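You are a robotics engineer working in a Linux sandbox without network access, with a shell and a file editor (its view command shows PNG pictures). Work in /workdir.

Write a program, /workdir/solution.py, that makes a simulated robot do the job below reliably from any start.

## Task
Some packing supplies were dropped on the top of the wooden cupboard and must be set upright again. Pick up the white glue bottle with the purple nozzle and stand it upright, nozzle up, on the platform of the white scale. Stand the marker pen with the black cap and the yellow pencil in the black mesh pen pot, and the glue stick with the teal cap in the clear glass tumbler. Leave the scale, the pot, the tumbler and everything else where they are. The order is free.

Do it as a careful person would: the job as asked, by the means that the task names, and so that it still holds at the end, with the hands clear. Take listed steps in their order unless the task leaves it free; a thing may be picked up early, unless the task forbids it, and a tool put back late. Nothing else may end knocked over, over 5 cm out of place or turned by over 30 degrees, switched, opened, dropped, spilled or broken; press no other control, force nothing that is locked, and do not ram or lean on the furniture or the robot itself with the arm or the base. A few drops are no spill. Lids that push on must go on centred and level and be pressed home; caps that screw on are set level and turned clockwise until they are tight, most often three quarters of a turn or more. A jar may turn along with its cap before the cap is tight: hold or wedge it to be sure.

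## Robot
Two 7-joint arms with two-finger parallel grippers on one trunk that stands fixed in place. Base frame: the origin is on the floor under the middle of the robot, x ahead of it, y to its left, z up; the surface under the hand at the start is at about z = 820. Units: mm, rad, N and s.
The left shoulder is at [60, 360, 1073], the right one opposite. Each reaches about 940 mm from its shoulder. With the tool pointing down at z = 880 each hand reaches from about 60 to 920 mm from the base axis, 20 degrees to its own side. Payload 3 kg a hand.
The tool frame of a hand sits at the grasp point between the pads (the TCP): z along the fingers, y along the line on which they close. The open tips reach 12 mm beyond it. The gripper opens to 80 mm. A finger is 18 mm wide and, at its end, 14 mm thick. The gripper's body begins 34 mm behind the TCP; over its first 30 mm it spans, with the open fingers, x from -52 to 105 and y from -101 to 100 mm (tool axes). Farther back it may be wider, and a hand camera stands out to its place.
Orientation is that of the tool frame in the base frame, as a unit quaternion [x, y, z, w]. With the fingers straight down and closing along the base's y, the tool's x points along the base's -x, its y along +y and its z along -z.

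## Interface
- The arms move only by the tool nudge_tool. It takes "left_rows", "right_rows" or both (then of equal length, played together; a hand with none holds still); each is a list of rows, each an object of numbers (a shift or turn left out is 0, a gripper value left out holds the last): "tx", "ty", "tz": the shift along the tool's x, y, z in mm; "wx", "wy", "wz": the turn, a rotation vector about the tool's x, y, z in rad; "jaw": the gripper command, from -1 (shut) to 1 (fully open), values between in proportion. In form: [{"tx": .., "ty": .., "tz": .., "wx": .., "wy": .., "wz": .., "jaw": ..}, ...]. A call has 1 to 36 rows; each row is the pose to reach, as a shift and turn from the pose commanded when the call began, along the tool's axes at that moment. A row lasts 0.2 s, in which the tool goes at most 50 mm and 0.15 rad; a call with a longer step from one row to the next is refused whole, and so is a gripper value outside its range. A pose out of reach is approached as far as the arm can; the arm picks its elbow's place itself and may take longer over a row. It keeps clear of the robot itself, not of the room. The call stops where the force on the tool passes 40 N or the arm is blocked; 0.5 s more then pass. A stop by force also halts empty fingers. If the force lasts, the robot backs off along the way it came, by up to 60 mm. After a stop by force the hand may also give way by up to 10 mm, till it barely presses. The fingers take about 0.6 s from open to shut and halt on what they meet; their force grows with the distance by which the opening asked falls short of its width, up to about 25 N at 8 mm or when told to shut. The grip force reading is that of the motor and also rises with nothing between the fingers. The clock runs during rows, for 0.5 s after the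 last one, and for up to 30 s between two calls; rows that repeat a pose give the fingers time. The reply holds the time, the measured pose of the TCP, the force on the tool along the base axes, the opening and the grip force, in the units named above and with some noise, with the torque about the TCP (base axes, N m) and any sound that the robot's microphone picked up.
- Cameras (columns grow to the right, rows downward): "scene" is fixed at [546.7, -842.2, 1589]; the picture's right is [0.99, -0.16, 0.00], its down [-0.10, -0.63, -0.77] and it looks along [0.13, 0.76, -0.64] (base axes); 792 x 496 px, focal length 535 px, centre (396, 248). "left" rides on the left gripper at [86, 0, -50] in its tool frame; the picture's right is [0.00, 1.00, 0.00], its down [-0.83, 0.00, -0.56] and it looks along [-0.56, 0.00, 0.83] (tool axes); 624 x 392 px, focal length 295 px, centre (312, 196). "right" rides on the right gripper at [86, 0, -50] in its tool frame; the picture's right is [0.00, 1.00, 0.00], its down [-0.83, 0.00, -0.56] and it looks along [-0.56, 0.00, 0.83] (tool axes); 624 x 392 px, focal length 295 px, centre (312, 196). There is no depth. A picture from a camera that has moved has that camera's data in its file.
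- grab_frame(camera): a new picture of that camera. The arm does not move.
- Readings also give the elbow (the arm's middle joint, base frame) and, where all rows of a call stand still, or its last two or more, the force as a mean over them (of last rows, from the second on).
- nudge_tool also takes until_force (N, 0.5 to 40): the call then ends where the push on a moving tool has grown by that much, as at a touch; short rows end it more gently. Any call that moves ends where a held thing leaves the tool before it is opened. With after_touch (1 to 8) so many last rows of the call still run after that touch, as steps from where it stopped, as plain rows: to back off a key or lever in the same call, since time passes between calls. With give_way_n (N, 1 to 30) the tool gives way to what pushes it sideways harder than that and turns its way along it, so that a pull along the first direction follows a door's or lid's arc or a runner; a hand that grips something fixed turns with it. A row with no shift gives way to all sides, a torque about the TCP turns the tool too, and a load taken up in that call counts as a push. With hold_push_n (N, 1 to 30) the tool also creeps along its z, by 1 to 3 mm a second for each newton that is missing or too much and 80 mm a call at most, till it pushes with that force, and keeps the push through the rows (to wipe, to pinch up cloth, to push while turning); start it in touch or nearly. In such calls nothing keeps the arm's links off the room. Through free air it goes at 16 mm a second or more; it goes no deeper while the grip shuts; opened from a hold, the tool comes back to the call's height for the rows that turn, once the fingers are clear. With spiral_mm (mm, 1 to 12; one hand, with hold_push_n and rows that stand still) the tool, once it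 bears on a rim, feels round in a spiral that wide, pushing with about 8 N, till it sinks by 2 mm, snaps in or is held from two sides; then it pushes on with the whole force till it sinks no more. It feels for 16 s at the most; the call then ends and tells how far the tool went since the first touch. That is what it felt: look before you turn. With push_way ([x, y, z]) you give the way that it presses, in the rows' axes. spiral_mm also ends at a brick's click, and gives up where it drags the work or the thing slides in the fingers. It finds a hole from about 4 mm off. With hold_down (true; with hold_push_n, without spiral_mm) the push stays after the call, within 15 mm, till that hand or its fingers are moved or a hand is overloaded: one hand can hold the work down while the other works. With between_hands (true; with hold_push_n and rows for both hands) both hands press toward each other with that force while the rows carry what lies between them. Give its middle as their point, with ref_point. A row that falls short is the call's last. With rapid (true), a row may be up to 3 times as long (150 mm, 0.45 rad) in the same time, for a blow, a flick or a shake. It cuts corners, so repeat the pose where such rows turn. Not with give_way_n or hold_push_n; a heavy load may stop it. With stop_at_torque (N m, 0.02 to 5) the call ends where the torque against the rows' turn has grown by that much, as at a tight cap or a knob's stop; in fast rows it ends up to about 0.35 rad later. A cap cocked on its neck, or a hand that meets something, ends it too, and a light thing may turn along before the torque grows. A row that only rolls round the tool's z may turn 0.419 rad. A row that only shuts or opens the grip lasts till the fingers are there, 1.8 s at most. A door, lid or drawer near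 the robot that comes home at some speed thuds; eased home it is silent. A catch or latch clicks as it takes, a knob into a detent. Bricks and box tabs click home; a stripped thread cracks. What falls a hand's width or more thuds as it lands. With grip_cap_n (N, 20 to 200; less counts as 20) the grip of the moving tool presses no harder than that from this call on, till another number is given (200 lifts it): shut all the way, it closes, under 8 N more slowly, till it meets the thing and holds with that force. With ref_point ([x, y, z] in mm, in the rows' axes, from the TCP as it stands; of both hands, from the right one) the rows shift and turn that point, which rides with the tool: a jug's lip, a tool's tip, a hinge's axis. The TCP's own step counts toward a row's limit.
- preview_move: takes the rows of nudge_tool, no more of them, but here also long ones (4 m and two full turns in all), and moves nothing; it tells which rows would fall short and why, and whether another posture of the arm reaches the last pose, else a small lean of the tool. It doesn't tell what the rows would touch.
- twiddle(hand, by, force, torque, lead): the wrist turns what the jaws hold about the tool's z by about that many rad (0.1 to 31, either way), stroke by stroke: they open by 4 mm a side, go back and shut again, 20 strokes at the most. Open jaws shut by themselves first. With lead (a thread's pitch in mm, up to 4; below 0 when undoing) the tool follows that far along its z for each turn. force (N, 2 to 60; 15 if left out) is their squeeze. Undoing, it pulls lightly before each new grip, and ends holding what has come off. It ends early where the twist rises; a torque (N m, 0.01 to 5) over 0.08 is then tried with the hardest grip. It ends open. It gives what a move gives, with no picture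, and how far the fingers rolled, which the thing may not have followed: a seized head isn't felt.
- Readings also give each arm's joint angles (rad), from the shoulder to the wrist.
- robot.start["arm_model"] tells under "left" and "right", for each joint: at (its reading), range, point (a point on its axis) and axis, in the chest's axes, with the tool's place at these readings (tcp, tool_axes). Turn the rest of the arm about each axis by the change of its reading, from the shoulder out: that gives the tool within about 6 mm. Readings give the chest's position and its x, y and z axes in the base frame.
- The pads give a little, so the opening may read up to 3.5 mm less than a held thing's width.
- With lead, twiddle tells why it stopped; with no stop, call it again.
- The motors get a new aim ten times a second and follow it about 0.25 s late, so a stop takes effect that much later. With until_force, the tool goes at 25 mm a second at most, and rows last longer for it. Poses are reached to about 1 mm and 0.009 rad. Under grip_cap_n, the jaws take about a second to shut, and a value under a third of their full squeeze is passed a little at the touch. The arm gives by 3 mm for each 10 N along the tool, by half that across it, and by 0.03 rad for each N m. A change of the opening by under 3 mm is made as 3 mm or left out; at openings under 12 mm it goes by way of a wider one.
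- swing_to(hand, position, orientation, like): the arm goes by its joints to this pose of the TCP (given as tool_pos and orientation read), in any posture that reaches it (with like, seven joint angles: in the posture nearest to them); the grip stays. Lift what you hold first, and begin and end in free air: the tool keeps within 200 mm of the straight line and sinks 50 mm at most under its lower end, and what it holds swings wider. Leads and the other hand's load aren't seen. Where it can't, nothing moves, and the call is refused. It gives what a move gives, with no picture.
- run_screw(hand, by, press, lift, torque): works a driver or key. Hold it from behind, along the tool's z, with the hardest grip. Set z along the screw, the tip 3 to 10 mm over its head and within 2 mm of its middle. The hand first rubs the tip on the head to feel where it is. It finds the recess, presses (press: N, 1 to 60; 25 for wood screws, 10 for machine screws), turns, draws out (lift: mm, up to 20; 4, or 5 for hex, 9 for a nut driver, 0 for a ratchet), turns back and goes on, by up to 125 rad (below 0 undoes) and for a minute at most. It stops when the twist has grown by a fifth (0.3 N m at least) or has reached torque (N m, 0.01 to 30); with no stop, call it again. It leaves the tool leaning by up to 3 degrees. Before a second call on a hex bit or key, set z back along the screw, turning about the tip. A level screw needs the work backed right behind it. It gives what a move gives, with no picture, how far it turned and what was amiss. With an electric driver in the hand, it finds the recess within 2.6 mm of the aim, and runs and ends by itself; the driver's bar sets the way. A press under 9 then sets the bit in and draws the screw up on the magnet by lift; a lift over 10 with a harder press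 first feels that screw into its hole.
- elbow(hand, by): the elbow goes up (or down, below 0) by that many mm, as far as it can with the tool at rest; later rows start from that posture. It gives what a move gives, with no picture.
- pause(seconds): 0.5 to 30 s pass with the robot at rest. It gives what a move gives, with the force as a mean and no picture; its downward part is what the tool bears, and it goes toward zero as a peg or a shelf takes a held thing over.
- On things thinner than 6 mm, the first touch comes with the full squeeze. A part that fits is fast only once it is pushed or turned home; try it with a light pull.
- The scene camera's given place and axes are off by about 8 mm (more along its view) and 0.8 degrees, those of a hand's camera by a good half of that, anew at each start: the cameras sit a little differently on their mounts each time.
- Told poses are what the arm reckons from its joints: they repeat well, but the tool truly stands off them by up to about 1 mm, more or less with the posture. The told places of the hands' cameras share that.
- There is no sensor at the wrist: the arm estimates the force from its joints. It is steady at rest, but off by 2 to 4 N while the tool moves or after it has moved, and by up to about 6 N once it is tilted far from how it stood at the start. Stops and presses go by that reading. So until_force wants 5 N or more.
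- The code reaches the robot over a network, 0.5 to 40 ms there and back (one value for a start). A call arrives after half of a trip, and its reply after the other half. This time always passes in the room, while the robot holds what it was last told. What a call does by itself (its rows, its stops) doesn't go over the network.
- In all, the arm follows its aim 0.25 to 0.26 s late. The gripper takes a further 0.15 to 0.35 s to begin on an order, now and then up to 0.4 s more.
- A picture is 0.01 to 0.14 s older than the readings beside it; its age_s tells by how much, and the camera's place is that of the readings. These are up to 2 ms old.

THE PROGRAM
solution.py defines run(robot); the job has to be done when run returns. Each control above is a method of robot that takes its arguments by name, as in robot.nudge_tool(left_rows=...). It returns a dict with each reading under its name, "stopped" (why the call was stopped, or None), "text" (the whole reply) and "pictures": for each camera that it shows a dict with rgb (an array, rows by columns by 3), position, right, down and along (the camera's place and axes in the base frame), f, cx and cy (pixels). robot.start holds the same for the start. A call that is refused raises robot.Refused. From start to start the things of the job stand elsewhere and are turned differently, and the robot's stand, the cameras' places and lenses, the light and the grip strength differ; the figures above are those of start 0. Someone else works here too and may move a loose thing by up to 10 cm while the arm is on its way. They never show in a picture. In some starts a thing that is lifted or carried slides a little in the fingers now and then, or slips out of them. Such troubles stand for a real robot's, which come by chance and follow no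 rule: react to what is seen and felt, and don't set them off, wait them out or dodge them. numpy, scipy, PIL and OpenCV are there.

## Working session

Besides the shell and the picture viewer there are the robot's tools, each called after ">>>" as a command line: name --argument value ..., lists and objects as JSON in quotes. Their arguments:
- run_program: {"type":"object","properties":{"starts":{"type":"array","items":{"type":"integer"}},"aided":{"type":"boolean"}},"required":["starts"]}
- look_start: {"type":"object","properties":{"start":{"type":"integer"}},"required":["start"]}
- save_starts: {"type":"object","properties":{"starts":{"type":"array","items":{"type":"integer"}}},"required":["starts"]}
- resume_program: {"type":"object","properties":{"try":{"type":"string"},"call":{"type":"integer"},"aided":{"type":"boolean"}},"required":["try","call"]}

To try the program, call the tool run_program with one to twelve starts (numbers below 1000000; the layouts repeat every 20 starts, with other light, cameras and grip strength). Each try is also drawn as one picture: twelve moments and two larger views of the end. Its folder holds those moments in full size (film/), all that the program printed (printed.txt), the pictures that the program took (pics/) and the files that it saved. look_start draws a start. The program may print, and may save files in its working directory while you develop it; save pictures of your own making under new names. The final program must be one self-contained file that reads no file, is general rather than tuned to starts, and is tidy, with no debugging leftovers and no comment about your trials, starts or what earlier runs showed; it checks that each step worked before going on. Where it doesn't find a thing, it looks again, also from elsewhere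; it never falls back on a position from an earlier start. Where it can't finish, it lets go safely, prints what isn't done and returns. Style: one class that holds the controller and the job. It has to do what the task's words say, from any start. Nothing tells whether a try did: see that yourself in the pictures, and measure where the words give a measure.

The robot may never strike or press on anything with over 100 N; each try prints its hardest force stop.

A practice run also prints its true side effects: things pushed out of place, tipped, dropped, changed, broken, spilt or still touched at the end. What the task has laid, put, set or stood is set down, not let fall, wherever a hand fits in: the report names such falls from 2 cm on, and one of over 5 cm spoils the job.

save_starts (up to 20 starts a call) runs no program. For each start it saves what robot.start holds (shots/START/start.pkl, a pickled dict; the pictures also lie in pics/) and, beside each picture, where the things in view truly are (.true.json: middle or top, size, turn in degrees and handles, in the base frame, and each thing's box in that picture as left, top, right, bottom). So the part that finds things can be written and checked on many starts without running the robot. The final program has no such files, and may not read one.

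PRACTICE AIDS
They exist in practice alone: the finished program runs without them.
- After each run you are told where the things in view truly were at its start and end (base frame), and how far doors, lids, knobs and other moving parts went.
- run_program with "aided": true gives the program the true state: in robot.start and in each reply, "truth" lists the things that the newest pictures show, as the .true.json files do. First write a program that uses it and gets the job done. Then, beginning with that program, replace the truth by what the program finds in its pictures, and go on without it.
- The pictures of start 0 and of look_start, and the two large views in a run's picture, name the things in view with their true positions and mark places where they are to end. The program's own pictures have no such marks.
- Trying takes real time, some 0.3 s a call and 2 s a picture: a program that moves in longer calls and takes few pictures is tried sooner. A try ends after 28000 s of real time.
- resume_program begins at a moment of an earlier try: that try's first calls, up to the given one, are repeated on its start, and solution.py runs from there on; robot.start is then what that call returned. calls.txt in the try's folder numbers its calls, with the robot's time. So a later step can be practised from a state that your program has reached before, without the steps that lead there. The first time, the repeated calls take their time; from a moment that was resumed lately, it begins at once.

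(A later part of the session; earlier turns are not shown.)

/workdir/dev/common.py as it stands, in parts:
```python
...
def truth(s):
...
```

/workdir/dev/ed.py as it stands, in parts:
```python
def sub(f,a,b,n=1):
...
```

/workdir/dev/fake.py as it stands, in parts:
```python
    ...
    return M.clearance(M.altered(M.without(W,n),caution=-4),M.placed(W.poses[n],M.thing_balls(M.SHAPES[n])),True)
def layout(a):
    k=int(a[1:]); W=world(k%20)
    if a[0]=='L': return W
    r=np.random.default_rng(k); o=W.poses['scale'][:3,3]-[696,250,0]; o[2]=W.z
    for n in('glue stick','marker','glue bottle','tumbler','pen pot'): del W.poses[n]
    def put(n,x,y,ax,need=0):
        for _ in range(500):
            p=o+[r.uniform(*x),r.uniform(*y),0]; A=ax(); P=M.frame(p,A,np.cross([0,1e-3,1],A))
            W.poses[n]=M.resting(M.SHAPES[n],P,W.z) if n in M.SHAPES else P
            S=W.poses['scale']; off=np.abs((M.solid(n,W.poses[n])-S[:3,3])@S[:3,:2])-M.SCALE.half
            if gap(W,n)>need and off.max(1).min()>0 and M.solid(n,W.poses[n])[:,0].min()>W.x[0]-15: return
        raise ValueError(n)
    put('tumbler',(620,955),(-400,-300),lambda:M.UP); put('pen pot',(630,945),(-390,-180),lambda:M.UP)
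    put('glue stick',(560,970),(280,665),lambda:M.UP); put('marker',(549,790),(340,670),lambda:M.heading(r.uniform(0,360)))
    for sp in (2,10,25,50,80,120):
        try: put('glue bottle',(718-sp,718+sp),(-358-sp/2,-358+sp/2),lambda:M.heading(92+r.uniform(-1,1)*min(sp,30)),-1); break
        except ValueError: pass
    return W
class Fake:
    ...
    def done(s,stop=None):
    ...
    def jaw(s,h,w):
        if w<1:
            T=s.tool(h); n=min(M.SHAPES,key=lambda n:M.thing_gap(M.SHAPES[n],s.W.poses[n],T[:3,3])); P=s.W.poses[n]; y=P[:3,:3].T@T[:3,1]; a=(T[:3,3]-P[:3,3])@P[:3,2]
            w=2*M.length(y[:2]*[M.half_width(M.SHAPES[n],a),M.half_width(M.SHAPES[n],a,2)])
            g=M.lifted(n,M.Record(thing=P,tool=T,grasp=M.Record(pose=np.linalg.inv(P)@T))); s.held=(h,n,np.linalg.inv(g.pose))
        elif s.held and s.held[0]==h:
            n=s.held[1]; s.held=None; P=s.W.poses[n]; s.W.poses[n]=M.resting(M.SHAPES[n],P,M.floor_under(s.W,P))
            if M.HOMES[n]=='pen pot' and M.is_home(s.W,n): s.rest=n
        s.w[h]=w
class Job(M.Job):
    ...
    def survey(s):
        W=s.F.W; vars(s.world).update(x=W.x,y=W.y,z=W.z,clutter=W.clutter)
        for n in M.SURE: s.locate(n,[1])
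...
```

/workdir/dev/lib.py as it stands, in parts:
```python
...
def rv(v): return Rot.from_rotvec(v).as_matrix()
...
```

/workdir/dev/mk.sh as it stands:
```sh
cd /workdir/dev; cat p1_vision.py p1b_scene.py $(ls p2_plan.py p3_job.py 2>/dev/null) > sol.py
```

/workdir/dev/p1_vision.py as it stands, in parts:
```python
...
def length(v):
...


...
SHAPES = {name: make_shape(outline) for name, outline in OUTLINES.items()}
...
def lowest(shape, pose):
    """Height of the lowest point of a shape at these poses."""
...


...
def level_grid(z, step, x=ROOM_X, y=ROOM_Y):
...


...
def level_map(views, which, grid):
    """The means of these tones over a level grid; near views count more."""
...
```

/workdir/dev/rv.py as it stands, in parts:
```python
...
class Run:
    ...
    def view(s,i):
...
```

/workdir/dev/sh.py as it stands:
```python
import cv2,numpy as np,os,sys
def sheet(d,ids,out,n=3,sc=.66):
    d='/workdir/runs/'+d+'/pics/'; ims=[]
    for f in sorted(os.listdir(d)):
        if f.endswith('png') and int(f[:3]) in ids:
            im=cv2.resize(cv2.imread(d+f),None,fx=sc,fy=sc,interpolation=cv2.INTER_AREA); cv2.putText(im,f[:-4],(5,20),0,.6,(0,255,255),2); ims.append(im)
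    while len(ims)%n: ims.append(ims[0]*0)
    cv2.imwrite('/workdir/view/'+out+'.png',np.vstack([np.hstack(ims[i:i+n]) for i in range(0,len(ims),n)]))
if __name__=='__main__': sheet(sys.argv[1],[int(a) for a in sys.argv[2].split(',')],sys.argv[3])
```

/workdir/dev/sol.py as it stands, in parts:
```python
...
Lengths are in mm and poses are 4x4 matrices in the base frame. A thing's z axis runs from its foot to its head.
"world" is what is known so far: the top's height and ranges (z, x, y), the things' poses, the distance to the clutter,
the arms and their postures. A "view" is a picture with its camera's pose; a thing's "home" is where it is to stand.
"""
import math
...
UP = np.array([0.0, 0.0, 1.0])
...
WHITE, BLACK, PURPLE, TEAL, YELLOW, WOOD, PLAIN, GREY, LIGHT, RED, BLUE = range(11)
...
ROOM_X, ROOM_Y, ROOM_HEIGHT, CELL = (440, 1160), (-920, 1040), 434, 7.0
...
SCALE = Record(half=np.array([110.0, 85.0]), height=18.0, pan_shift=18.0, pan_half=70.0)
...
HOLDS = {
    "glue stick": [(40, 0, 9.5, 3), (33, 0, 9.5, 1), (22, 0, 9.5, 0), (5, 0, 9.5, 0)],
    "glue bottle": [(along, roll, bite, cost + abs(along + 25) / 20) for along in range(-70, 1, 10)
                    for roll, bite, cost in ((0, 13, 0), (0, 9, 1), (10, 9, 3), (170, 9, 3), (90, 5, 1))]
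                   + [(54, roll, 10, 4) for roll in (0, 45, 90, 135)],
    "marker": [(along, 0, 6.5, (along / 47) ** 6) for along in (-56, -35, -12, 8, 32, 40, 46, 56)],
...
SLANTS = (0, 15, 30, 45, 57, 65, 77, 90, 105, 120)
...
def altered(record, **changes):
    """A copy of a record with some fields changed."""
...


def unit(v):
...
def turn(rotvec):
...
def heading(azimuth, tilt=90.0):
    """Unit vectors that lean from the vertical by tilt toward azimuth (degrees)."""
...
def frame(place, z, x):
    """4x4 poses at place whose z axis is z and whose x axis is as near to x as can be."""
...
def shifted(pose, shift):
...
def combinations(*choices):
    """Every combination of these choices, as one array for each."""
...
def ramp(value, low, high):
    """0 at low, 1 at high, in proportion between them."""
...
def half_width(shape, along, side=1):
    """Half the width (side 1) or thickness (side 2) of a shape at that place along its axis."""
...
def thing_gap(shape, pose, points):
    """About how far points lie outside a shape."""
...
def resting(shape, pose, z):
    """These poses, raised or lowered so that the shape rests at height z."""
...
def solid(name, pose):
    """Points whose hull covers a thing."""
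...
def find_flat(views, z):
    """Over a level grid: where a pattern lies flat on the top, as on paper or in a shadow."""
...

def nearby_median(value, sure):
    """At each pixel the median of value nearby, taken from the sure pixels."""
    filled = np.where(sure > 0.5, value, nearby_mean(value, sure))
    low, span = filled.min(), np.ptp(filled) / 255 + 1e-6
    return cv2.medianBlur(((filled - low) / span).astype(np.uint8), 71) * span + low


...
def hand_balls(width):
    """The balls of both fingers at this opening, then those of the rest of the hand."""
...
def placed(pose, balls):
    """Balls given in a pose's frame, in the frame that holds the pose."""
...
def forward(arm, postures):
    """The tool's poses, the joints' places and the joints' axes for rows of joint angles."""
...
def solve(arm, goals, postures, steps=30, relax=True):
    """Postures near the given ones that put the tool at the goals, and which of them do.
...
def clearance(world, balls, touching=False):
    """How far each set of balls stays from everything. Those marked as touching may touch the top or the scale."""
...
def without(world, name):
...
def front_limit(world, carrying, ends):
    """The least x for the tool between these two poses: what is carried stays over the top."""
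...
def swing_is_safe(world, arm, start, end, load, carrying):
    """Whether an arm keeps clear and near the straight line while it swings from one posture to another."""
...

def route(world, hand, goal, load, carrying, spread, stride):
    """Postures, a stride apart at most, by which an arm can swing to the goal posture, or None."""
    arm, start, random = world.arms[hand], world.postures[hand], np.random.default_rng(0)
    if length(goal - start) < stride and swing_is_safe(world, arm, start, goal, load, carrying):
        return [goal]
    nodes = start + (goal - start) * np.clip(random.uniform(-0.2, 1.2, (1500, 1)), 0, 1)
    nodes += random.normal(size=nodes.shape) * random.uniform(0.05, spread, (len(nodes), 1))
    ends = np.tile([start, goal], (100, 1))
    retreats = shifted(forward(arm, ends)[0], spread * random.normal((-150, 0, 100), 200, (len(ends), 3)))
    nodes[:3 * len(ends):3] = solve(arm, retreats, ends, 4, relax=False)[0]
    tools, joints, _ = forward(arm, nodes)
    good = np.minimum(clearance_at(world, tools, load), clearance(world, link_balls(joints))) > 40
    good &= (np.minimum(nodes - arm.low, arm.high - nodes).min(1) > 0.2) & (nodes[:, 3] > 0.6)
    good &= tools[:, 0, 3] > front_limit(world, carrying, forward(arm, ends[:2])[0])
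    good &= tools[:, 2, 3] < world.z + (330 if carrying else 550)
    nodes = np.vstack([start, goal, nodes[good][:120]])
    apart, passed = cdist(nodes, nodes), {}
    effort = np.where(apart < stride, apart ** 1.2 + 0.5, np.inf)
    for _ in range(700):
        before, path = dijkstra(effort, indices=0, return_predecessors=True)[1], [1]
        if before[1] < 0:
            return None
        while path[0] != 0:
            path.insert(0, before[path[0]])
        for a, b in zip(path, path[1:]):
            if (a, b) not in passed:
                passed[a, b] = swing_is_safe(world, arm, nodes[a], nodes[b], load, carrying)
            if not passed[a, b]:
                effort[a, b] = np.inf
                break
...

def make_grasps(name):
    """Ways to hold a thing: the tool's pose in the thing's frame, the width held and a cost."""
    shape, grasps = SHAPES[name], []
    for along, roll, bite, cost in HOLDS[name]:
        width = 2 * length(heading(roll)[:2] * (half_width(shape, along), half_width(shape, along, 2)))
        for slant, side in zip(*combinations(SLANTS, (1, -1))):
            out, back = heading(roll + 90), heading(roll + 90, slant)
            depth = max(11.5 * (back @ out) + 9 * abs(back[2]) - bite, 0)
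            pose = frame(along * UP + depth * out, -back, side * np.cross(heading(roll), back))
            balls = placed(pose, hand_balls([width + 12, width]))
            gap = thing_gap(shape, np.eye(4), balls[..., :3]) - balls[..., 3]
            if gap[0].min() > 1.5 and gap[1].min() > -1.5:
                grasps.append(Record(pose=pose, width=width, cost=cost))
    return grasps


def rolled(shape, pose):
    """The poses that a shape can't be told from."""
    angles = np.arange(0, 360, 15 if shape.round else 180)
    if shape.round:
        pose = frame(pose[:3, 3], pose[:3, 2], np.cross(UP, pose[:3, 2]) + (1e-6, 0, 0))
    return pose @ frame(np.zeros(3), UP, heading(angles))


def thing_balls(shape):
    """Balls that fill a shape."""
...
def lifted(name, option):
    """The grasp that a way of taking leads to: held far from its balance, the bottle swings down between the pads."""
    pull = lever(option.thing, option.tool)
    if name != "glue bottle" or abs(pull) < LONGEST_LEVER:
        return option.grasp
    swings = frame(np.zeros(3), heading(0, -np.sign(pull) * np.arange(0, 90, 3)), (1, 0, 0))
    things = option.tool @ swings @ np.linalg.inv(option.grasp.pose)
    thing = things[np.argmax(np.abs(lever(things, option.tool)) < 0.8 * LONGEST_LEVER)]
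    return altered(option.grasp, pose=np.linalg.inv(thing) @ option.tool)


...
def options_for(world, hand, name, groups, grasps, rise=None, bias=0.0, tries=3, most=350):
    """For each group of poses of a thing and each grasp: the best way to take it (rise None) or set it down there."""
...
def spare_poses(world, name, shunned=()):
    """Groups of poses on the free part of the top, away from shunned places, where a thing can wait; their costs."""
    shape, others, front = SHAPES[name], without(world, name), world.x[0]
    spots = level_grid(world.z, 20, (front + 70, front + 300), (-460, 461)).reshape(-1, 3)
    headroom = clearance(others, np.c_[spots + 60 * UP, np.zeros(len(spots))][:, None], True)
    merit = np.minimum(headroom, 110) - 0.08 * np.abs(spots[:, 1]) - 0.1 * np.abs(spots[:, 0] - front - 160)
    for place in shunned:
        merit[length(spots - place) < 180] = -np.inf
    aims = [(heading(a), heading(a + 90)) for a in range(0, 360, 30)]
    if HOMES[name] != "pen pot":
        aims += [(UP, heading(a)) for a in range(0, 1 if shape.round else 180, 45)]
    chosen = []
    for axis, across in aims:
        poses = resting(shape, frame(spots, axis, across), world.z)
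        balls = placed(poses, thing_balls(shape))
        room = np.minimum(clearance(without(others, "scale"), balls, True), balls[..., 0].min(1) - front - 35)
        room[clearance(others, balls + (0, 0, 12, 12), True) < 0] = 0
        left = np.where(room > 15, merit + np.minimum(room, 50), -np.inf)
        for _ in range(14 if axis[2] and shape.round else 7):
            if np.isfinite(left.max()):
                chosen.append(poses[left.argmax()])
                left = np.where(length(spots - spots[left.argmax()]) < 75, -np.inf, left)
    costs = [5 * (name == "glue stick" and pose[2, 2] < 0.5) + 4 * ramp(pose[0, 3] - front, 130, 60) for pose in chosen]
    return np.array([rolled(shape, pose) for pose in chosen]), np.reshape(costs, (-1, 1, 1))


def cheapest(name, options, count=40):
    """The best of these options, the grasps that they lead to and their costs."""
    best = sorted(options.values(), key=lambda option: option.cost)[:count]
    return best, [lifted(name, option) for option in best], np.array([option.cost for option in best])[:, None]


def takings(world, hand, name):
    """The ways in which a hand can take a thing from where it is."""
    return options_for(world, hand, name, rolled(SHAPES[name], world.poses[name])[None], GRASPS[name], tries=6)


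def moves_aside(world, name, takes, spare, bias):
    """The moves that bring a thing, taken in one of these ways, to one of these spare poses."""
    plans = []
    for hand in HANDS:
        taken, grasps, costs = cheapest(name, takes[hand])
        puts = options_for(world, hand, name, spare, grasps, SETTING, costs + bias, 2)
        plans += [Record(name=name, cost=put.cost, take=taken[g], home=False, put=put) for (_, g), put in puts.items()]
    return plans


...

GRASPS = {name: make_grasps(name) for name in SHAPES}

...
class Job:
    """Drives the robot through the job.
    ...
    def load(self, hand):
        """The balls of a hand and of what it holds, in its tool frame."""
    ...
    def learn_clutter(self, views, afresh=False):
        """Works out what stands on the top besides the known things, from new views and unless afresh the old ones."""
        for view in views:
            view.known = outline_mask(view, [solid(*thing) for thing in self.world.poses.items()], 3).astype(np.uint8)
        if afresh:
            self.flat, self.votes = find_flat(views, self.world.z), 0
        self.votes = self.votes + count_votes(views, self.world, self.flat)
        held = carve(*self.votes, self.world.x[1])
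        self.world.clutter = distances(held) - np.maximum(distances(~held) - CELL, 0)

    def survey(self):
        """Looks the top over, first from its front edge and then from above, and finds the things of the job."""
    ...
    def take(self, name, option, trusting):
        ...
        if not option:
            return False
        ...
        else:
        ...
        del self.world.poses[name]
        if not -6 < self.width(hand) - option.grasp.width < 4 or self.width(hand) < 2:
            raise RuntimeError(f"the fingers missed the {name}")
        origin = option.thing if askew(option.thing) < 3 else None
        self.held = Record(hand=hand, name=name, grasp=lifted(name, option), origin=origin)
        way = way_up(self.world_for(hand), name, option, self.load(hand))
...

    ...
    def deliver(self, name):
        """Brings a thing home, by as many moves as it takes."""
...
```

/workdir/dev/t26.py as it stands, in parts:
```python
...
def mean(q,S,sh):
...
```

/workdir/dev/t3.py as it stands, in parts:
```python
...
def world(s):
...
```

View /workdir/view/a.png

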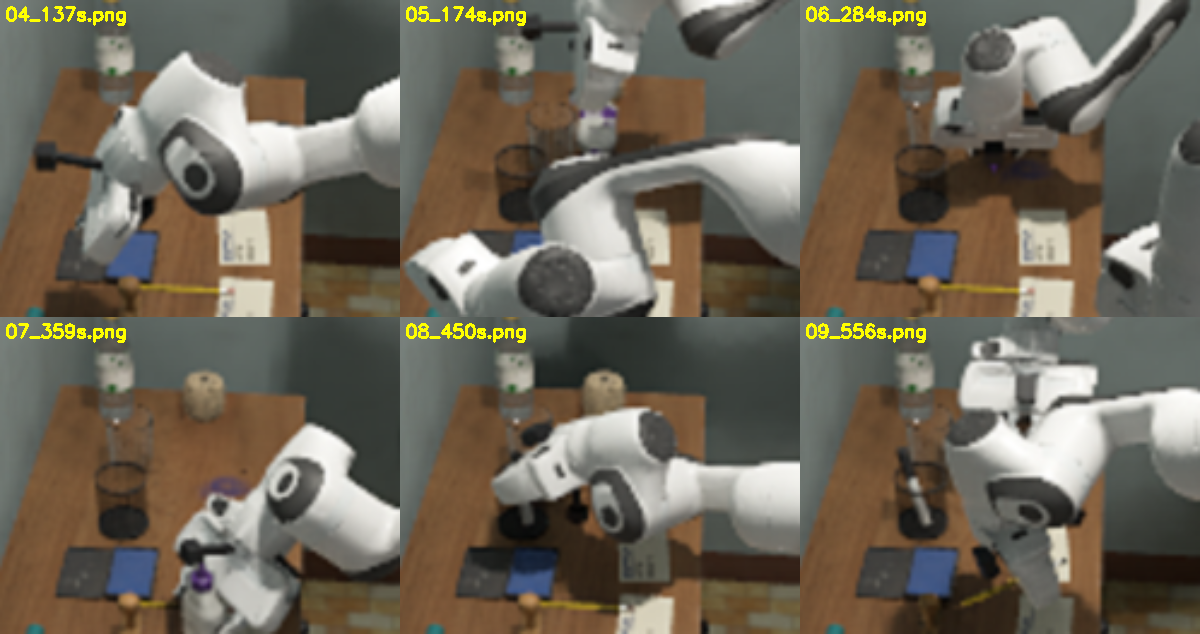

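```bash
cd /workdir/dev; awk '$2>165 && $2<300 {printf "%s%s@%d ", $1, substr($4,1,1), $2}' ../runs/028_start294/calls.txt; echo; python - <<'EOF'
import os,json,glob,numpy as np
T={int(l.split()[0]):float(l.split()[1]) for l in open('/workdir/runs/028_start294/calls.txt') if l.split()[0].isdigit()}
for f in sorted(glob.glob('/workdir/runs/028_start294/pics/*right.json')):
    n=int(os.path.basename(f)[:3]); j=json.load(open(f))
    if 165<T.get(n,0)<300: print(n,T[n],np.round(j['position']))
EOF
```

```text
85s@165 86p@166 87g@166 88s@167 89p@168 90g@168 91s@170 92p@171 93g@171 94s@174 95p@175 96g@175 97s@177 98s@179 99p@180 100g@180 101n@211 102s@215 103s@218 104p@219 105g@219 106n@221 107n@224 108p@225 109g@225 110n@228 111n@229 112n@231 113s@232 114p@233 115g@233 116s@235 117p@236 118g@236 119s@246 120p@247 121g@247 122s@249 123p@250 124g@250 125s@251 126p@252 127g@252 128s@255 129p@256 130g@256 131s@258 132p@259 133g@259 134n@269 135s@273 136p@274 137g@274 138n@276 139n@280 140p@281 141g@282 142n@284 143n@285 144n@287 145n@293 146s@295 147s@296 148s@298 149p@299 150g@299 151g@299 
91 170.6 [ 842.  -52. 1112.]
94 174.3 [ 798. -146. 1052.]
106 221.6 [ 786. -319. 1120.]
109 225.9 [ 728. -420. 1129.]
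112 231.0 [ 691. -579. 1076.]
116 235.7 [ 791. -190. 1135.]
120 247.8 [ 726.  -96. 1076.]
126 252.6 [ 715. -346. 1019.]
131 258.0 [ 715. -330.  952.]
137 274.5 [ 737. -350. 1160.]
140 281.9 [ 618. -210. 1130.]
144 287.2 [ 716. -360. 1191.]
147 296.3 [ 686. -413. 1199.]
150 299.6 [ 656. -486. 1195.]
```

```bash
cd /workdir/dev; python sh.py 028_start294 94,106,109,112,116,137 a
```

```text
(no output)
```

View /workdir/view/a.png

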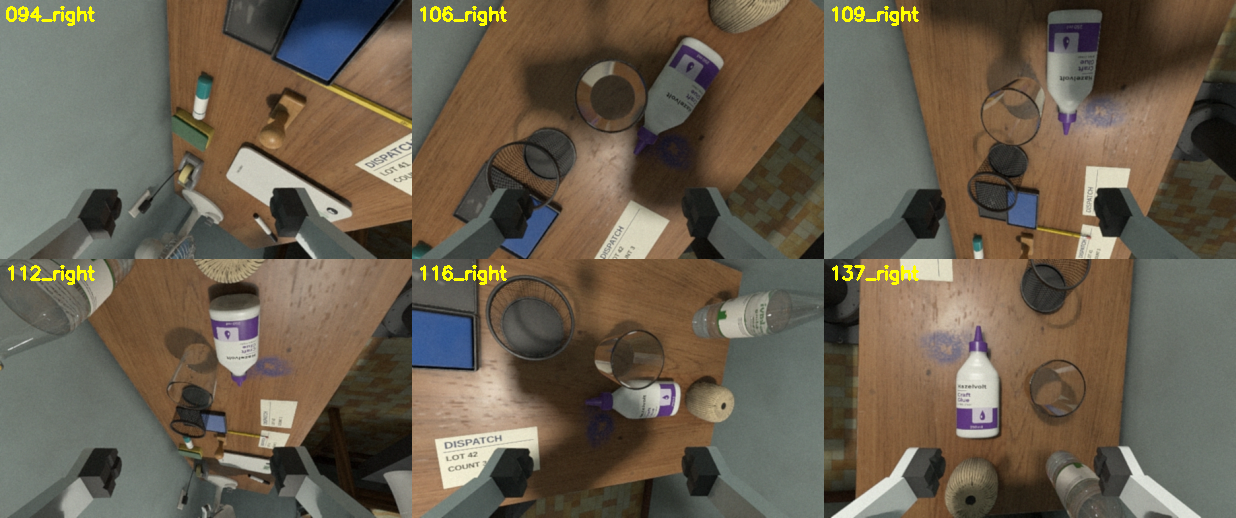

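```bash
cd /workdir/dev; python sh.py 028_start294 120,126,131 a
```

```text
(no output)
```

View /workdir/view/a.png

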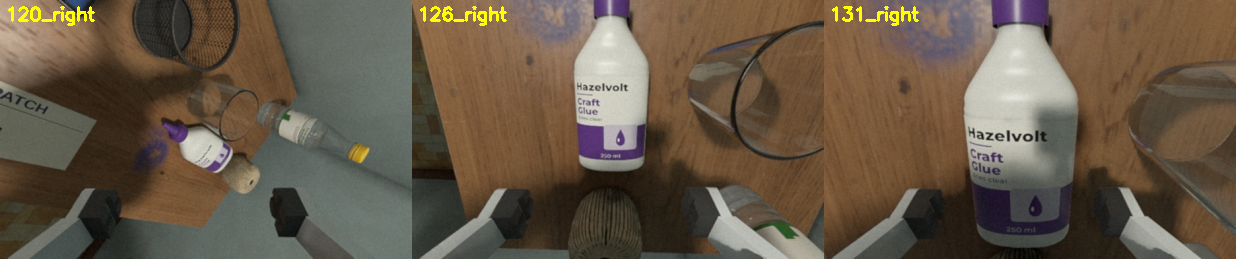

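```bash
cd /workdir/dev; export OMP_NUM_THREADS=1; cat > paths.py <<'EOF'
"""paths of carried things in the stand-in"""
import sys,fake,sol as M,numpy as np,io,contextlib
for a in sys.argv[2:]:
    J=fake.Job(fake.layout(a),int(a[1:]),0); F=J.F; done=F.done; out=[]
    def d(stop=None):
        if F.held and F.path and M.length((F.path[-1]-F.path[0])[:2,3])>8:
            P=np.array(F.path); k=np.linspace(0,len(P)-1,5).round().astype(int); out.append(' '.join('%d,%d,%d'%(P[i,0,3],P[i,1,3],M.lowest(M.SHAPES[F.held[1]],P[i])-820) for i in k))
        return done(stop)
    F.done=d; J.survey(); J.deliver(sys.argv[1]); print(a,F.W.x,' | '.join(F.notes)); print('  '+'\n  '.join(out))
EOF
python paths.py "glue stick" L14 L16 L5 L17; grep -n "EDGE_BERTH" p1_vision.py; sed -n 76,95p p1_vision.py
```

```text
L14 (np.float64(538.0), np.float64(994.0))  stick:l8s |  stick:r2H
  966,374,8 953,370,34 937,366,59 917,360,90 900,356,115
  900,356,115 892,241,122 867,127,131 827,18,143 772,-84,157
  772,-84,157 758,-110,135 743,-134,113 726,-158,92 708,-180,71
  708,-180,136 732,-213,136 753,-248,136 771,-285,135 787,-322,134
L16 (np.float64(538.0), np.float64(994.0)) aim l [965. 288. 870.] |  stick:l11sc-10 |  stick:r2H
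  965,287,8 949,283,32 929,278,54 904,271,81 884,266,103
  884,266,103 885,226,134 883,187,168 878,149,204 869,113,243
  869,113,243 831,48,186 783,-12,138 728,-68,99 667,-119,71
  668,-119,136 686,-228,135 684,-337,135 664,-442,135 627,-540,134
L5 (np.float64(588.0), np.float64(1044.0))  stick:l4s |  stick:r4H
  925,257,134 899,214,110 862,167,93 815,121,80 758,80,69
  758,80,134 831,-18,131 889,-130,130 930,-255,130 949,-389,133
L17 (np.float64(538.0), np.float64(994.0))  stick:l5s |  stick:r4H
  896,284,136 858,249,102 814,208,86 764,170,78 708,140,71
  708,140,136 792,51,134 865,-59,132 920,-191,132 951,-341,135
84:EDGE_BERTH = 150.0
          ((570, 600, 1130), -35, 0, 0), ((570, 560, 1150), 0, 30, 0), ((570, 200, 1150), 30, 30, 30)]
# Places of a camera relative to what it looks at.
LOOKS = ((-50, -30, 290), (-170, 110, 260), (-120, -170, 260), (0, 150, 250))
ROUND_LOOKS = ((0, 0, 300), (-30, -130, 280), (-60, -260, 220), (-30, 130, 280), (-60, 260, 220))
PARKING = np.array([480.0, 470.0, 1170.0])
# Lengths of the strokes toward a thing, up with it and down with it.
HOVER, LIFT, SETTING = 110.0, 120.0, 70.0
# How far from the top's front edge a round thing is lifted, where there is room for that.
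EDGE_BERTH = 150.0
# The costs of a move from which another way is sought: by a second grasp, and by a closer look at the clutter.
DETOUR, CRAMPED = 8.0, 9.0
# Margins around the clutter's hull, which is never too small: the usual one, then those for want of any other way.
CAUTIONS = (4.0, -3.0, -10.0, -17.0)


# ---------------------------------------------------------------- geometry

def altered(record, **changes):
    """A copy of a record with some fields changed."""
    return Record(**{**vars(record), **changes})
```

```bash
cd /workdir/dev; export OMP_NUM_THREADS=1; cat t3.py | head -30; cat > cover.py <<'EOF'
"""share of far lying poses that have a grasp"""
import sys,time,fake,sol as M,numpy as np
def extra(name,slants,skews):
    shape,out=M.SHAPES[name],[]
    for along,roll,bite,cost in M.HOLDS[name]:
        w=2*M.half_width(shape,along)
        for slant,side,skew in zip(*M.combinations(slants,(1,-1),skews)):
            o,back=M.heading(90),M.heading(90,slant); depth=max(11.5*(back@o)+9*abs(back[2])-bite,0); R=M.turn(np.radians(skew)*o)
            pose=M.frame(along*M.UP+depth*o,-R@back,R@(side*np.cross(M.heading(0),back)))
            width=w/np.cos(np.radians(skew))+(22*abs(np.tan(np.radians(skew))))
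            balls=M.placed(pose,M.hand_balls(min(width+12,80))); gap=M.thing_gap(shape,np.eye(4),balls[...,:3])-balls[...,3]
            if gap.min()>1.5: out.append(M.Record(pose=pose,width=width,cost=cost))
    return out
name=sys.argv[1]; r=np.random.default_rng(1); S=M.SHAPES[name]
sets={'base':M.GRASPS[name],'135':extra(name,(132,),(0,)),'s25':extra(name,(35,48,60,120,132,145),(-25,25)),'s45':extra(name,(35,48,60,120,132,145),(-45,45))}
print({k:len(v) for k,v in sets.items()}); rows=[]; t0=time.time()
while time.time()-t0<float(sys.argv[2]):
    W=fake.layout(f'L{r.integers(20)}'); o=W.poses['scale'][:3,3]-[696,250,0]; o[2]=W.z
    A=M.heading(r.uniform(0,360)); W.poses[name]=P=M.resting(S,M.frame(o+[r.uniform(800,975),r.uniform(-400,600),0],A,np.cross(M.UP,A)),W.z)
    sc=W.poses['scale']; off=(np.abs((M.solid(name,P)-sc[:3,3])@sc[:3,:2])-M.SCALE.half).max(1)
    if fake.gap(W,name)<-1 or off.min()<0 or min(M.length((P-W.poses[c])[:2,3]) for c in M.CUPS)<45: continue
    W.caution=-3; res=[any(M.options_for(W,h,name,M.rolled(S,P)[None],g,tries=3,most=60) for h in M.HANDS) for g in sets.values()]
    rows.append([min(M.length((P[:3,3]-W.arms[h].points[0])[:2]) for h in M.HANDS)]+list(np.maximum.accumulate(res)))
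rows=np.array(rows,float)
for lo,hi in((0,790),(790,830),(830,870),(870,910),(910,2000)):
    m=(rows[:,0]>lo)&(rows[:,0]<=hi); print(name,lo,hi,m.sum(),(100*rows[m,1:].mean(0)).round())
EOF
(python cover.py marker 300 > /tmp/a.txt 2>&1 &); python cover.py "glue stick" 300; sleep 8; cat /tmp/a.txt
```

```text
import sys,time,sol as M,lib,common,os
from data import *
from scipy import ndimage
np.set_printoptions(precision=1,suppress=True,linewidth=220)
def world(s):
    f=f'/workdir/dev/world_{s}.pkl'
    if not os.path.exists(f):
        V,T,z,m=views(s,M); x,y=M.find_top(V,z); W=M.Record(z=z,x=x,y=y,poses={},other=None)
        p,sc=M.find_scale(V,z,x,y); W.poses['scale']=p; known=[]
        for n,sh in M.SHAPES.items():
            c,a=true_pose(T[NAMES[n]]); P=M.frame(c,a,np.cross([0,1e-3,1],a))
            if n!='pencil': P=M.resting(sh,P,z)
            else: P[2,3]=z+3.8
            W.poses[n]=P; known.append(M.moved(P,sh.points.reshape(-1,3)))
        for n,c in M.CUPS.items():
            W.poses[n]=M.frame(np.r_[T[n]['centre'][:2],z],M.UP,[1,0,0])
            ring=M.heading(np.arange(0,360,15))*41+np.r_[T[n]['centre'][:2],z]; known.append(np.r_[ring,ring+[0,0,98]])
        known.append(M.moved(p,np.stack(M.combinations([-111,111],[-86,86],[0,19]),-1)))
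        for v in V: v.known=M.outline_mask(v,known,3).astype(np.uint8)
        H=M.carve(V,W); o=np.array(T['kitchen scale']['centre'])-[696,250,829]
        g=M.level_grid(z,M.CELL); H[(g[...,0]<720+o[0])&(g[...,1]>300+o[1])]=False   # stand-in for the side view
        W.clutter=(ndimage.distance_transform_edt(~H)*M.CELL).astype(np.float32); pickle.dump(W,open(f,'wb'))
    W=pickle.load(open(f,'rb')); st=common.load(s)
    W.caution=4.; W.failed=[]; h=W.clutter<=0; W.clutter=M.distances(h)-np.maximum(M.distances(~h)-7,0)
    W.arms={h:M.make_arm(st['arm_model'][h],np.array(st['chest position']),np.eye(4)) for h in M.HANDS}
    W.postures={h:np.array(st[h+'_joint angles']) for h in M.HANDS}
    return W
def d(o):
    g=o.grasp; return f"s{g.pose[2,3]:.0f} phi{M.tilt_of(-g.pose[:3,2]):.0f} w{g.width:.0f}/{o.opening:.0f} g{g.cost:.1f}"
def e(o): return f"[t{M.tilt_of(-o.tool[:3,2]):.0f} cam{'v' if o.tool[2,0]<-.05 else '^'} c{o.cost:.1f}]"
{'base': 70, '135': 3, 's25': 68, 's45': 84}
glue stick 0 790 37 [38. 38. 57. 76.]
glue stick 790 830 52 [27. 27. 40. 52.]
glue stick 830 870 60 [18. 18. 27. 45.]
glue stick 870 910 62 [11. 11. 18. 23.]
glue stick 910 2000 70 [0. 0. 1. 4.]
{'base': 118, '135': 6, 's25': 172, 's45': 192}
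marker 0 790 28 [68. 68. 79. 86.]
marker 790 830 33 [30. 30. 52. 55.]
marker 830 870 38 [29. 29. 42. 58.]
marker 870 910 35 [31. 31. 40. 43.]
marker 910 2000 40 [ 0.  0. 10. 15.]
```

```bash
cd /workdir/dev; export OMP_NUM_THREADS=1; grep -n "def level_map" -A14 p1_vision.py; grep -n "def level_grid" -A6 p1_vision.py; grep -n "^def heading" -A5 p1_vision.py; grep -n "^def frame" -A10 p1_vision.py; cat > paper.py <<'EOF'
import rv,sol as M,numpy as np,cv2,json,glob
for t in json.load(open(sorted(glob.glob('/workdir/shots/0/**/*scene*.true.json',recursive=True))[0])).get('things',[]) if 0 else []: print(t)
ims=[]
for s in (280,283,287,290):
    R=rv.Run(f'026_start{s}'); c=R.cl[1][2]; V=[R.view(i) for i in c['cams']]; W=c['world']
    g=M.level_grid(W.z,M.CELL); wood,white=M.level_map(V,[M.WOOD,M.WHITE],g)
    ims.append(np.hstack([wood,white])[5:75]); print(s,W.x,[t.get('size') for n,t in V[-1].truth.items() if 'card' in n])
cv2.imwrite('/workdir/view/a.png',cv2.resize(np.clip(np.vstack(ims)*255,0,255).astype(np.uint8),None,fx=2.2,fy=2.2,interpolation=cv2.INTER_NEAREST))
EOF
python paper.py; grep -rh -A12 '"dispatch card"' $(find /workdir/shots/0 -name '*scene*.true.json' | head -1) | tr -d ' \n' | cut -c1-600
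```

```text
409:def level_map(views, which, grid):
410-    """The means of these tones over a level grid; near views count more."""
411-    total, mass = 0, 0.021
412-    for view in views:
413-        weight = covered(view, grid) * nearness(view, grid)
414-        total, mass = total + cv2.split(draped(view, tones_of(view, which), grid)) * weight[None], mass + weight
415-    return total / mass
416-
417-
418-def slid(image, cells):
419-    """The image as read that many cells (rows, columns) farther on."""
420-    return cv2.warpAffine(image, np.float32([[1, 0, cells[1]], [0, 1, cells[0]]]), image.shape[1::-1],
421-                          flags=cv2.INTER_LINEAR | cv2.WARP_INVERSE_MAP)
422-
423-
271:def level_grid(z, step, x=ROOM_X, y=ROOM_Y):
272-    return np.stack(np.broadcast_arrays(np.arange(*x, step)[:, None], np.arange(*y, step), z), -1).astype(np.float32)
273-
274-
275-def draped(view, image, grid, how=cv2.INTER_LINEAR):
276-    """An image of a view as it falls on a level grid."""
277-    corner = grid[0, 0].astype(float)
111:def heading(azimuth, tilt=90.0):
112-    """Unit vectors that lean from the vertical by tilt toward azimuth (degrees)."""
113-    a, t = np.broadcast_arrays(np.radians(azimuth), np.radians(tilt))
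114-    return np.stack([np.sin(t) * np.cos(a), np.sin(t) * np.sin(a), np.cos(t)], -1)
115-
116-
117:def frame(place, z, x):
118-    """4x4 poses at place whose z axis is z and whose x axis is as near to x as can be."""
119-    place, z, x = np.broadcast_arrays(place, unit(z), x)
120-    x = unit(x - z * (x * z).sum(-1, keepdims=True))
121-    pose = np.zeros(z.shape[:-1] + (4, 4))
122-    pose[..., :3, :], pose[..., 3, 3] = np.stack([x, np.cross(z, x), z, place], -1), 1
123-    return pose
124-
125-
126-def shifted(pose, shift):
127-    pose = pose + np.zeros(np.shape(shift)[:-1] + (4, 4))
280 (np.float64(538.0), np.float64(994.0)) []
283 (np.float64(636.0), np.float64(1092.0)) []
287 (np.float64(588.0), np.float64(1042.0)) []
290 (np.float64(538.0), np.float64(994.0)) []
{"time_s":0.0,"things":[{"name":"craftgluebottle","centre":[706.0,-343.0,841.0],"size":[66.0,42.0,175.0],"yaw":11.0,"tilt":90,"foot_top_z":[818.0,863.0],"box":[419,361,484,459]},{"name":"kitchenscalepan","top":[714.0,250.0,838.0],"size":[146.0,140.0],"yaw":-90.0},{"name":"gluestick","centre":[795.0,545.0,868.0],"size":[25.0,24.0,97.0],"yaw":78.0,"tilt":0,"foot_top_z":[820.0,917.0],"box":[400,114,409,148]},{"name":"tumbler","centre":[779.0,-358.0,866.0],"size":[80.0,78.0,92.0],"yaw":-104.0,"tilt":0,"foot_top_z":[820.0,912.0],"box":[466,357,520,431]},{"name":"pencil","centre":[717.0,-10.0,824.0]
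```

View /workdir/view/a.png

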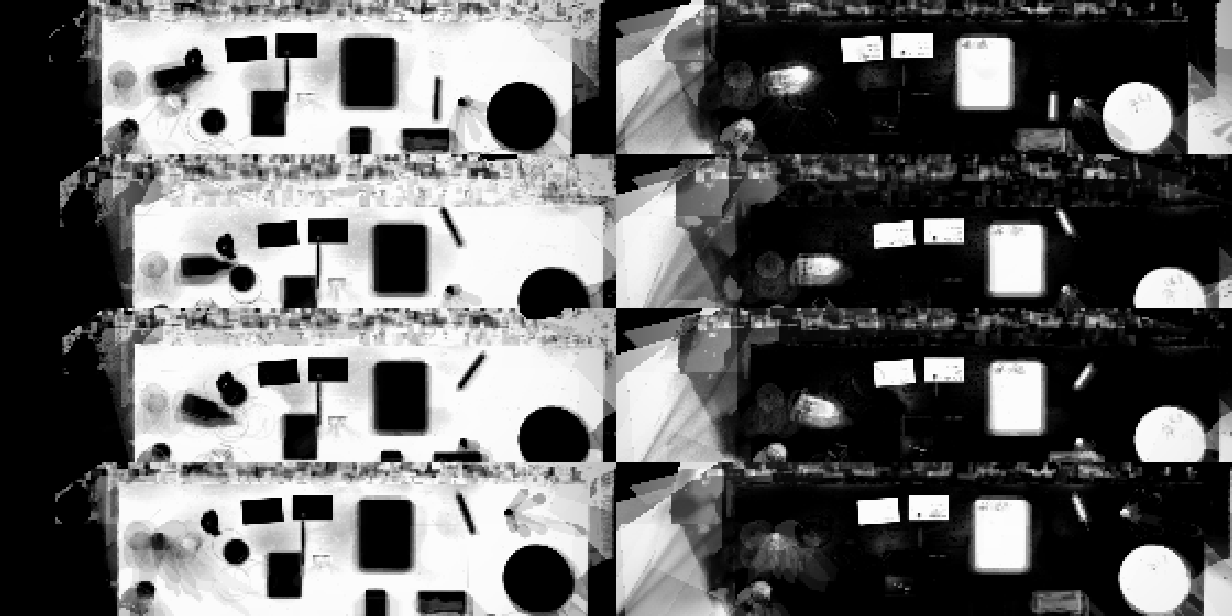

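```bash
cd /workdir/dev; export OMP_NUM_THREADS=1; for f in p1_vision p1b_scene p2_plan p3_job; do cp $f.py bak/${f}_028.py; done
cat > e3.py <<'EOF'
from ed import *
# carrying over safe ground
between('p2_plan.py','def route(world','    nodes = start + (goal','''def exposure(world, starts, ends):
    """The cost of carrying a thing straight between places. It grows where a fallen thing could not be got back."""
    way = np.linspace(starts, ends, 9)
    reach = np.min([length((way - arm.points[0])[..., :2]) for arm in world.arms.values()], 0)
    hazard = ramp(reach, *FAR_OUT) + ramp(way[..., 0] - world.x[0], 130, 70) + ramp(way[..., 2] - world.z, 200, 400)
    return hazard.mean(0) * length(ends - starts) / 40


def route(world, hand, goal, load, carrying, spread, stride):
    """Postures, a stride apart at most, by which an arm can swing to the goal posture, or None."""
    arm, start, random = world.arms[hand], world.postures[hand], np.random.default_rng(0)
    termini = forward(arm, np.array([start, goal]))[0]
    exposed = carrying and exposure(world, *termini[:, :3, 3]) > 3
    if not exposed and length(goal - start) < stride and swing_is_safe(world, arm, start, goal, load, carrying):
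        return [goal]
''')
sub('p2_plan.py','''    tools, joints, _ = forward(arm, nodes)
    good = np.minimum''','''    if carrying:
        between = np.repeat(np.linspace(start, goal, 10), 6, 0)
        lane = forward(arm, between)[0]
        lane[:, 0, 3] = world.x[0] + random.uniform(110, 240, len(lane))
        lane[:, 2, 3] = np.linspace(*termini[:, 2, 3], len(lane)) + random.uniform(-10, 70, len(lane))
        nodes[1:3 * len(lane):3] = solve(arm, lane, between, 6, relax=False)[0]
    tools, joints, _ = forward(arm, nodes)
    good = np.minimum''')
sub('p2_plan.py','front_limit(world, carrying, forward(arm, ends[:2])[0])','front_limit(world, carrying, termini)')
sub('p2_plan.py','''    effort = np.where(apart < stride, apart ** 1.2 + 0.5, np.inf)
''','''    effort = np.where(apart < stride, apart ** 1.2 + 0.5, np.inf)
    if carrying:
        places = forward(arm, nodes)[0][:, :3, 3]
        effort += exposure(world, places[:, None], places[None])
''')
sub('p1_vision.py','''# The costs of a move from which''','''# Between these distances from the nearer shoulder it gets ever harder to pick up a thing that has fallen.
FAR_OUT = (690.0, 800.0)
# The costs of a move from which''')
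# skewed grasps
between('p2_plan.py','def make_grasps(name):','def rolled(','''def gaps_to_hand(shape, pose, widths):
    """For each opening: how far a hand, at this pose in a thing's frame, stays from the thing."""
    balls = placed(pose, hand_balls(widths))
    return (thing_gap(shape, np.eye(4), balls[..., :3]) - balls[..., 3]).min(-1)


def make_grasps(shape, holds, slants):
    """Ways to hold a thing: the tool's pose in the thing's frame, the width held and a cost."""
    grasps = []
    for along, roll, bite, cost in holds:
        width = 2 * length(heading(roll)[:2] * (half_width(shape, along), half_width(shape, along, 2)))
        for slant, side in zip(*combinations(slants, (1, -1))):
            out, back = heading(roll + 90), heading(roll + 90, slant)
            depth = max(11.5 * (back @ out) + 9 * abs(back[2]) - bite, 0)
            pose = frame(along * UP + depth * out, -back, side * np.cross(heading(roll), back))
            if (gaps_to_hand(shape, pose, [width + 12, width]) > (1.5, -1.5)).all():
                grasps.append(Record(pose=pose, width=width, cost=cost))
    return grasps


def skewed_grasps(name):
    """More grasps for a round thing that lies awkwardly: all along it, and askew to it.

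    The shutting fingers turn the thing square, so each of them names the grasp that it leads to."""
    shape, grasps, widths = SHAPES[name], [], np.arange(6.0, 69)
    holds = [(along * shape.half, 0, HOLDS[name][0][2], 6) for along in (-0.7, -0.35, 0, 0.35, 0.7)]
    for square in make_grasps(shape, holds, (50, 65, 90, 115, 130)):
        pivot = square.pose[2, 3] * UP
        for skew in (0, -22, 22, -42, 42):
            pose = frame(pivot, heading(0, skew), (1, 0, 0)) @ shifted(square.pose, -pivot)
            clear = gaps_to_hand(shape, pose, widths) > -0.5
            if clear.any():
                width, cost = widths[clear.argmax()], square.cost + abs(skew) / 8
                grasps.append(Record(pose=pose, width=width, cost=cost, square=square))
    return grasps


''')
sub('p2_plan.py','''        return option.grasp
    swings''','''        return getattr(option.grasp, "square", option.grasp)
    swings''')
sub('p2_plan.py','''    """The grasp that a way of taking leads to: held far from its balance, the bottle swings down between the pads."""''',
'''    """The grasp that a way of taking leads to.

    A skewed one comes square; and held far from its balance, the bottle swings down between the pads."""''')
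between('p2_plan.py','def takings(','def moves_aside','''def takings(world, hand, name):
    """The ways in which a hand can take a thing from where it is."""
    shape, pose = SHAPES[name], world.poses[name]
    grasps = GRASPS[name] + (SKEWED[name] if shape.round and abs(pose[2, 2]) < 0.3 else [])
    options = options_for(world, hand, name, rolled(shape, pose)[None], grasps, tries=6)
    for option in options.values():
        if hasattr(option.grasp, "square"):
            turned = placed(option.tool @ np.linalg.inv(option.grasp.square.pose), thing_balls(shape))
            option.cost += (min(clearance(without(world, name), turned[None], True)[0], 0) / 5) ** 2
    return options


''')
sub('p2_plan.py','GRASPS = {name: make_grasps(name) for name in SHAPES}','''GRASPS = {name: make_grasps(shape, HOLDS[name], SLANTS) for name, shape in SHAPES.items()}
SKEWED = {name: skewed_grasps(name) for name, shape in SHAPES.items() if shape.round}''')
sub('p3_job.py','''        if not -6 < self.width(hand) - option.grasp.width < 4 or self.width(hand) < 2:
''','''        grasp = lifted(name, option)
        if not -6 < self.width(hand) - grasp.width < 4 or self.width(hand) < 2:
''')
sub('p3_job.py','grasp=lifted(name, option), origin=origin)','grasp=grasp, origin=origin)')
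# paper
between('p2_plan.py','    chosen = []\n','def cheapest','''    chosen, costs = [], []
    for axis, across in aims:
        poses = resting(shape, frame(spots, axis, across), world.z)
        balls = placed(poses, thing_balls(shape))
        room = np.minimum(clearance(without(others, "scale"), balls, True), balls[..., 0].min(1) - front - 35)
        room[clearance(others, balls + (0, 0, 12, 12), True) < 0] = 0
        cells = [(balls[..., 0] - ROOM_X[0]) / CELL, (balls[..., 1] - ROOM_Y[0]) / CELL]
        on_paper = ramp(ndimage.map_coordinates(world.paper, cells, order=1).mean(1), 0.1, 0.35)
        on_paper *= 2 if shape.round else 10
        cost = on_paper + 4 * ramp(spots[:, 0] - front, 130, 60) + 5 * (name == "glue stick" and axis[2] < 0.5)
        left = np.where(room > 15, merit + np.minimum(room, 50) - 5 * on_paper, -np.inf)
        for _ in range(14 if shape.round else 7):
            best = left.argmax()
            if np.isfinite(left[best]):
                chosen.append(rolled(shape, poses[best]))
                costs.append(cost[best])
                left[length(spots - spots[best]) < 75] = -np.inf
    return np.array(chosen), np.reshape(costs, (-1, 1, 1))


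''')
sub('p1b_scene.py','def nearby_median(','''def find_paper(views, z):
    """Over the cells of the top: how much paper lies there. What is set down on paper may drag it along."""
    views = [altered(view, clear=view.clear * (1 - view.known)) for view in views]
    return cv2.GaussianBlur(level_map(views, [WHITE], level_grid(z, CELL))[0], (0, 0), 1.5)


def nearby_median(''')
sub('p3_job.py','''            self.flat, self.votes = find_flat(views, self.world.z), 0
''','''            self.flat, self.votes = find_flat(views, self.world.z), 0
            self.world.paper = find_paper(views, self.world.z)
''')
sub('p1_vision.py','''the distance to the clutter,
the arms and their postures. A "view" is a picture with its camera's pose; a thing's "home" is where it is to stand.''','''the distance to the clutter,
where paper lies, the arms and their postures. A "view" is a picture with its camera's pose; a thing's "home" is where
it is to stand.''')
sub('fake.py','''    k=int(a[1:]); W=world(k%20)
''','''    k=int(a[1:]); W=world(k%20); add_paper(W)
''')
sub('fake.py','def layout(a):','''def add_paper(W):
    import cv2; g=M.level_grid(W.z,M.CELL)[...,:2]-(W.poses['scale'][:2,3]-[696,250])
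    W.paper=cv2.GaussianBlur(sum((np.abs(g-c)<[40,64]).all(-1) for c in([626,-140],[616,20])).astype(np.float32),(0,0),1.5)
def layout(a):''')
sub('fake.py','clutter=W.clutter)','clutter=W.clutter,paper=W.paper)')
sub('fake.py','''            w=2*M.length(y[:2]''','''            if M.SHAPES[n].round and abs(y[2])>.15:
                c=P[:3,3]+a*P[:3,2]; A=M.unit(P[:3,2]-T[:3,1]*y[2]); P=s.W.poses[n]=M.frame(c-a*A,A,P[:3,0]); y=P[:3,:3].T@T[:3,1]; s.notes.append('skew')
            w=2*M.length(y[:2]''')
EOF
python e3.py; sh mk.sh; awk 'length>120' sol.py; time python -c "
import sol as M; print({k:len(v) for k,v in M.GRASPS.items()},{k:(len(v),sorted({int(g.width) for g in v})) for k,v in M.SKEWED.items()})"; python paths.py "glue stick" L14 L16 L5 L17
```

```text
{'glue stick': 70, 'glue bottle': 353, 'marker': 118, 'pencil': 108} {'glue stick': (220, [23, 24, 28, 29, 30, 35, 36, 37, 38, 40, 53, 54, 55]), 'marker': (190, [16, 17, 21, 25, 26, 27, 32, 35, 42, 44]), 'pencil': (225, [6, 7, 9, 10, 11, 13, 14, 22])}
L14 (np.float64(538.0), np.float64(994.0))  stick:l8s |  stick:r3H
  966,374,8 953,370,34 937,366,59 917,360,90 900,356,115
  900,356,115 871,353,119 838,353,122 800,355,121 759,356,116
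  759,356,116 761,245,116 746,134,118 713,27,120 664,-74,123
  664,-74,123 676,-104,112 687,-133,99 697,-158,84 708,-180,71
  708,-180,136 731,-212,136 753,-247,136 771,-284,135 787,-322,134
L16 (np.float64(538.0), np.float64(994.0)) aim l [965. 288. 870.] |  stick:l11sc-10 |  stick:r2H
  965,287,8 949,283,32 929,278,54 904,271,81 884,266,103
  884,266,103 847,243,118 806,230,130 761,223,134 712,220,128
  712,220,128 725,134,102 722,45,78 708,-41,65 687,-119,71
  688,-119,136 700,-185,124 705,-251,113 704,-317,102 695,-381,92
  695,-381,92 693,-422,105 688,-462,117 680,-501,130 670,-540,143
  670,-540,143 660,-540,141 649,-540,139 638,-540,137 628,-540,134
L5 (np.float64(588.0), np.float64(1044.0))  stick:l4s |  stick:r4H
  925,257,134 901,214,111 869,168,93 827,122,80 778,80,69
  778,79,134 767,46,136 754,11,136 737,-23,134 717,-59,128
  717,-59,128 732,-114,130 742,-168,136 747,-221,145 747,-272,155
  747,-272,155 812,-292,157 869,-318,154 915,-351,145 949,-388,133
L17 (np.float64(538.0), np.float64(994.0))  stick:l5s |  stick:r4H
  896,284,136 865,270,134 826,253,135 779,234,136 726,219,135
  726,219,135 726,198,116 726,178,98 727,159,83 728,140,71
  728,139,136 716,103,134 700,65,131 679,25,128 655,-16,124
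  655,-16,124 695,-83,120 727,-152,119 750,-220,121 764,-288,124
  764,-288,124 823,-293,133 875,-301,136 918,-315,136 952,-341,135
real	0m1.998s
user	0m1.504s
sys	0m0.063s
```

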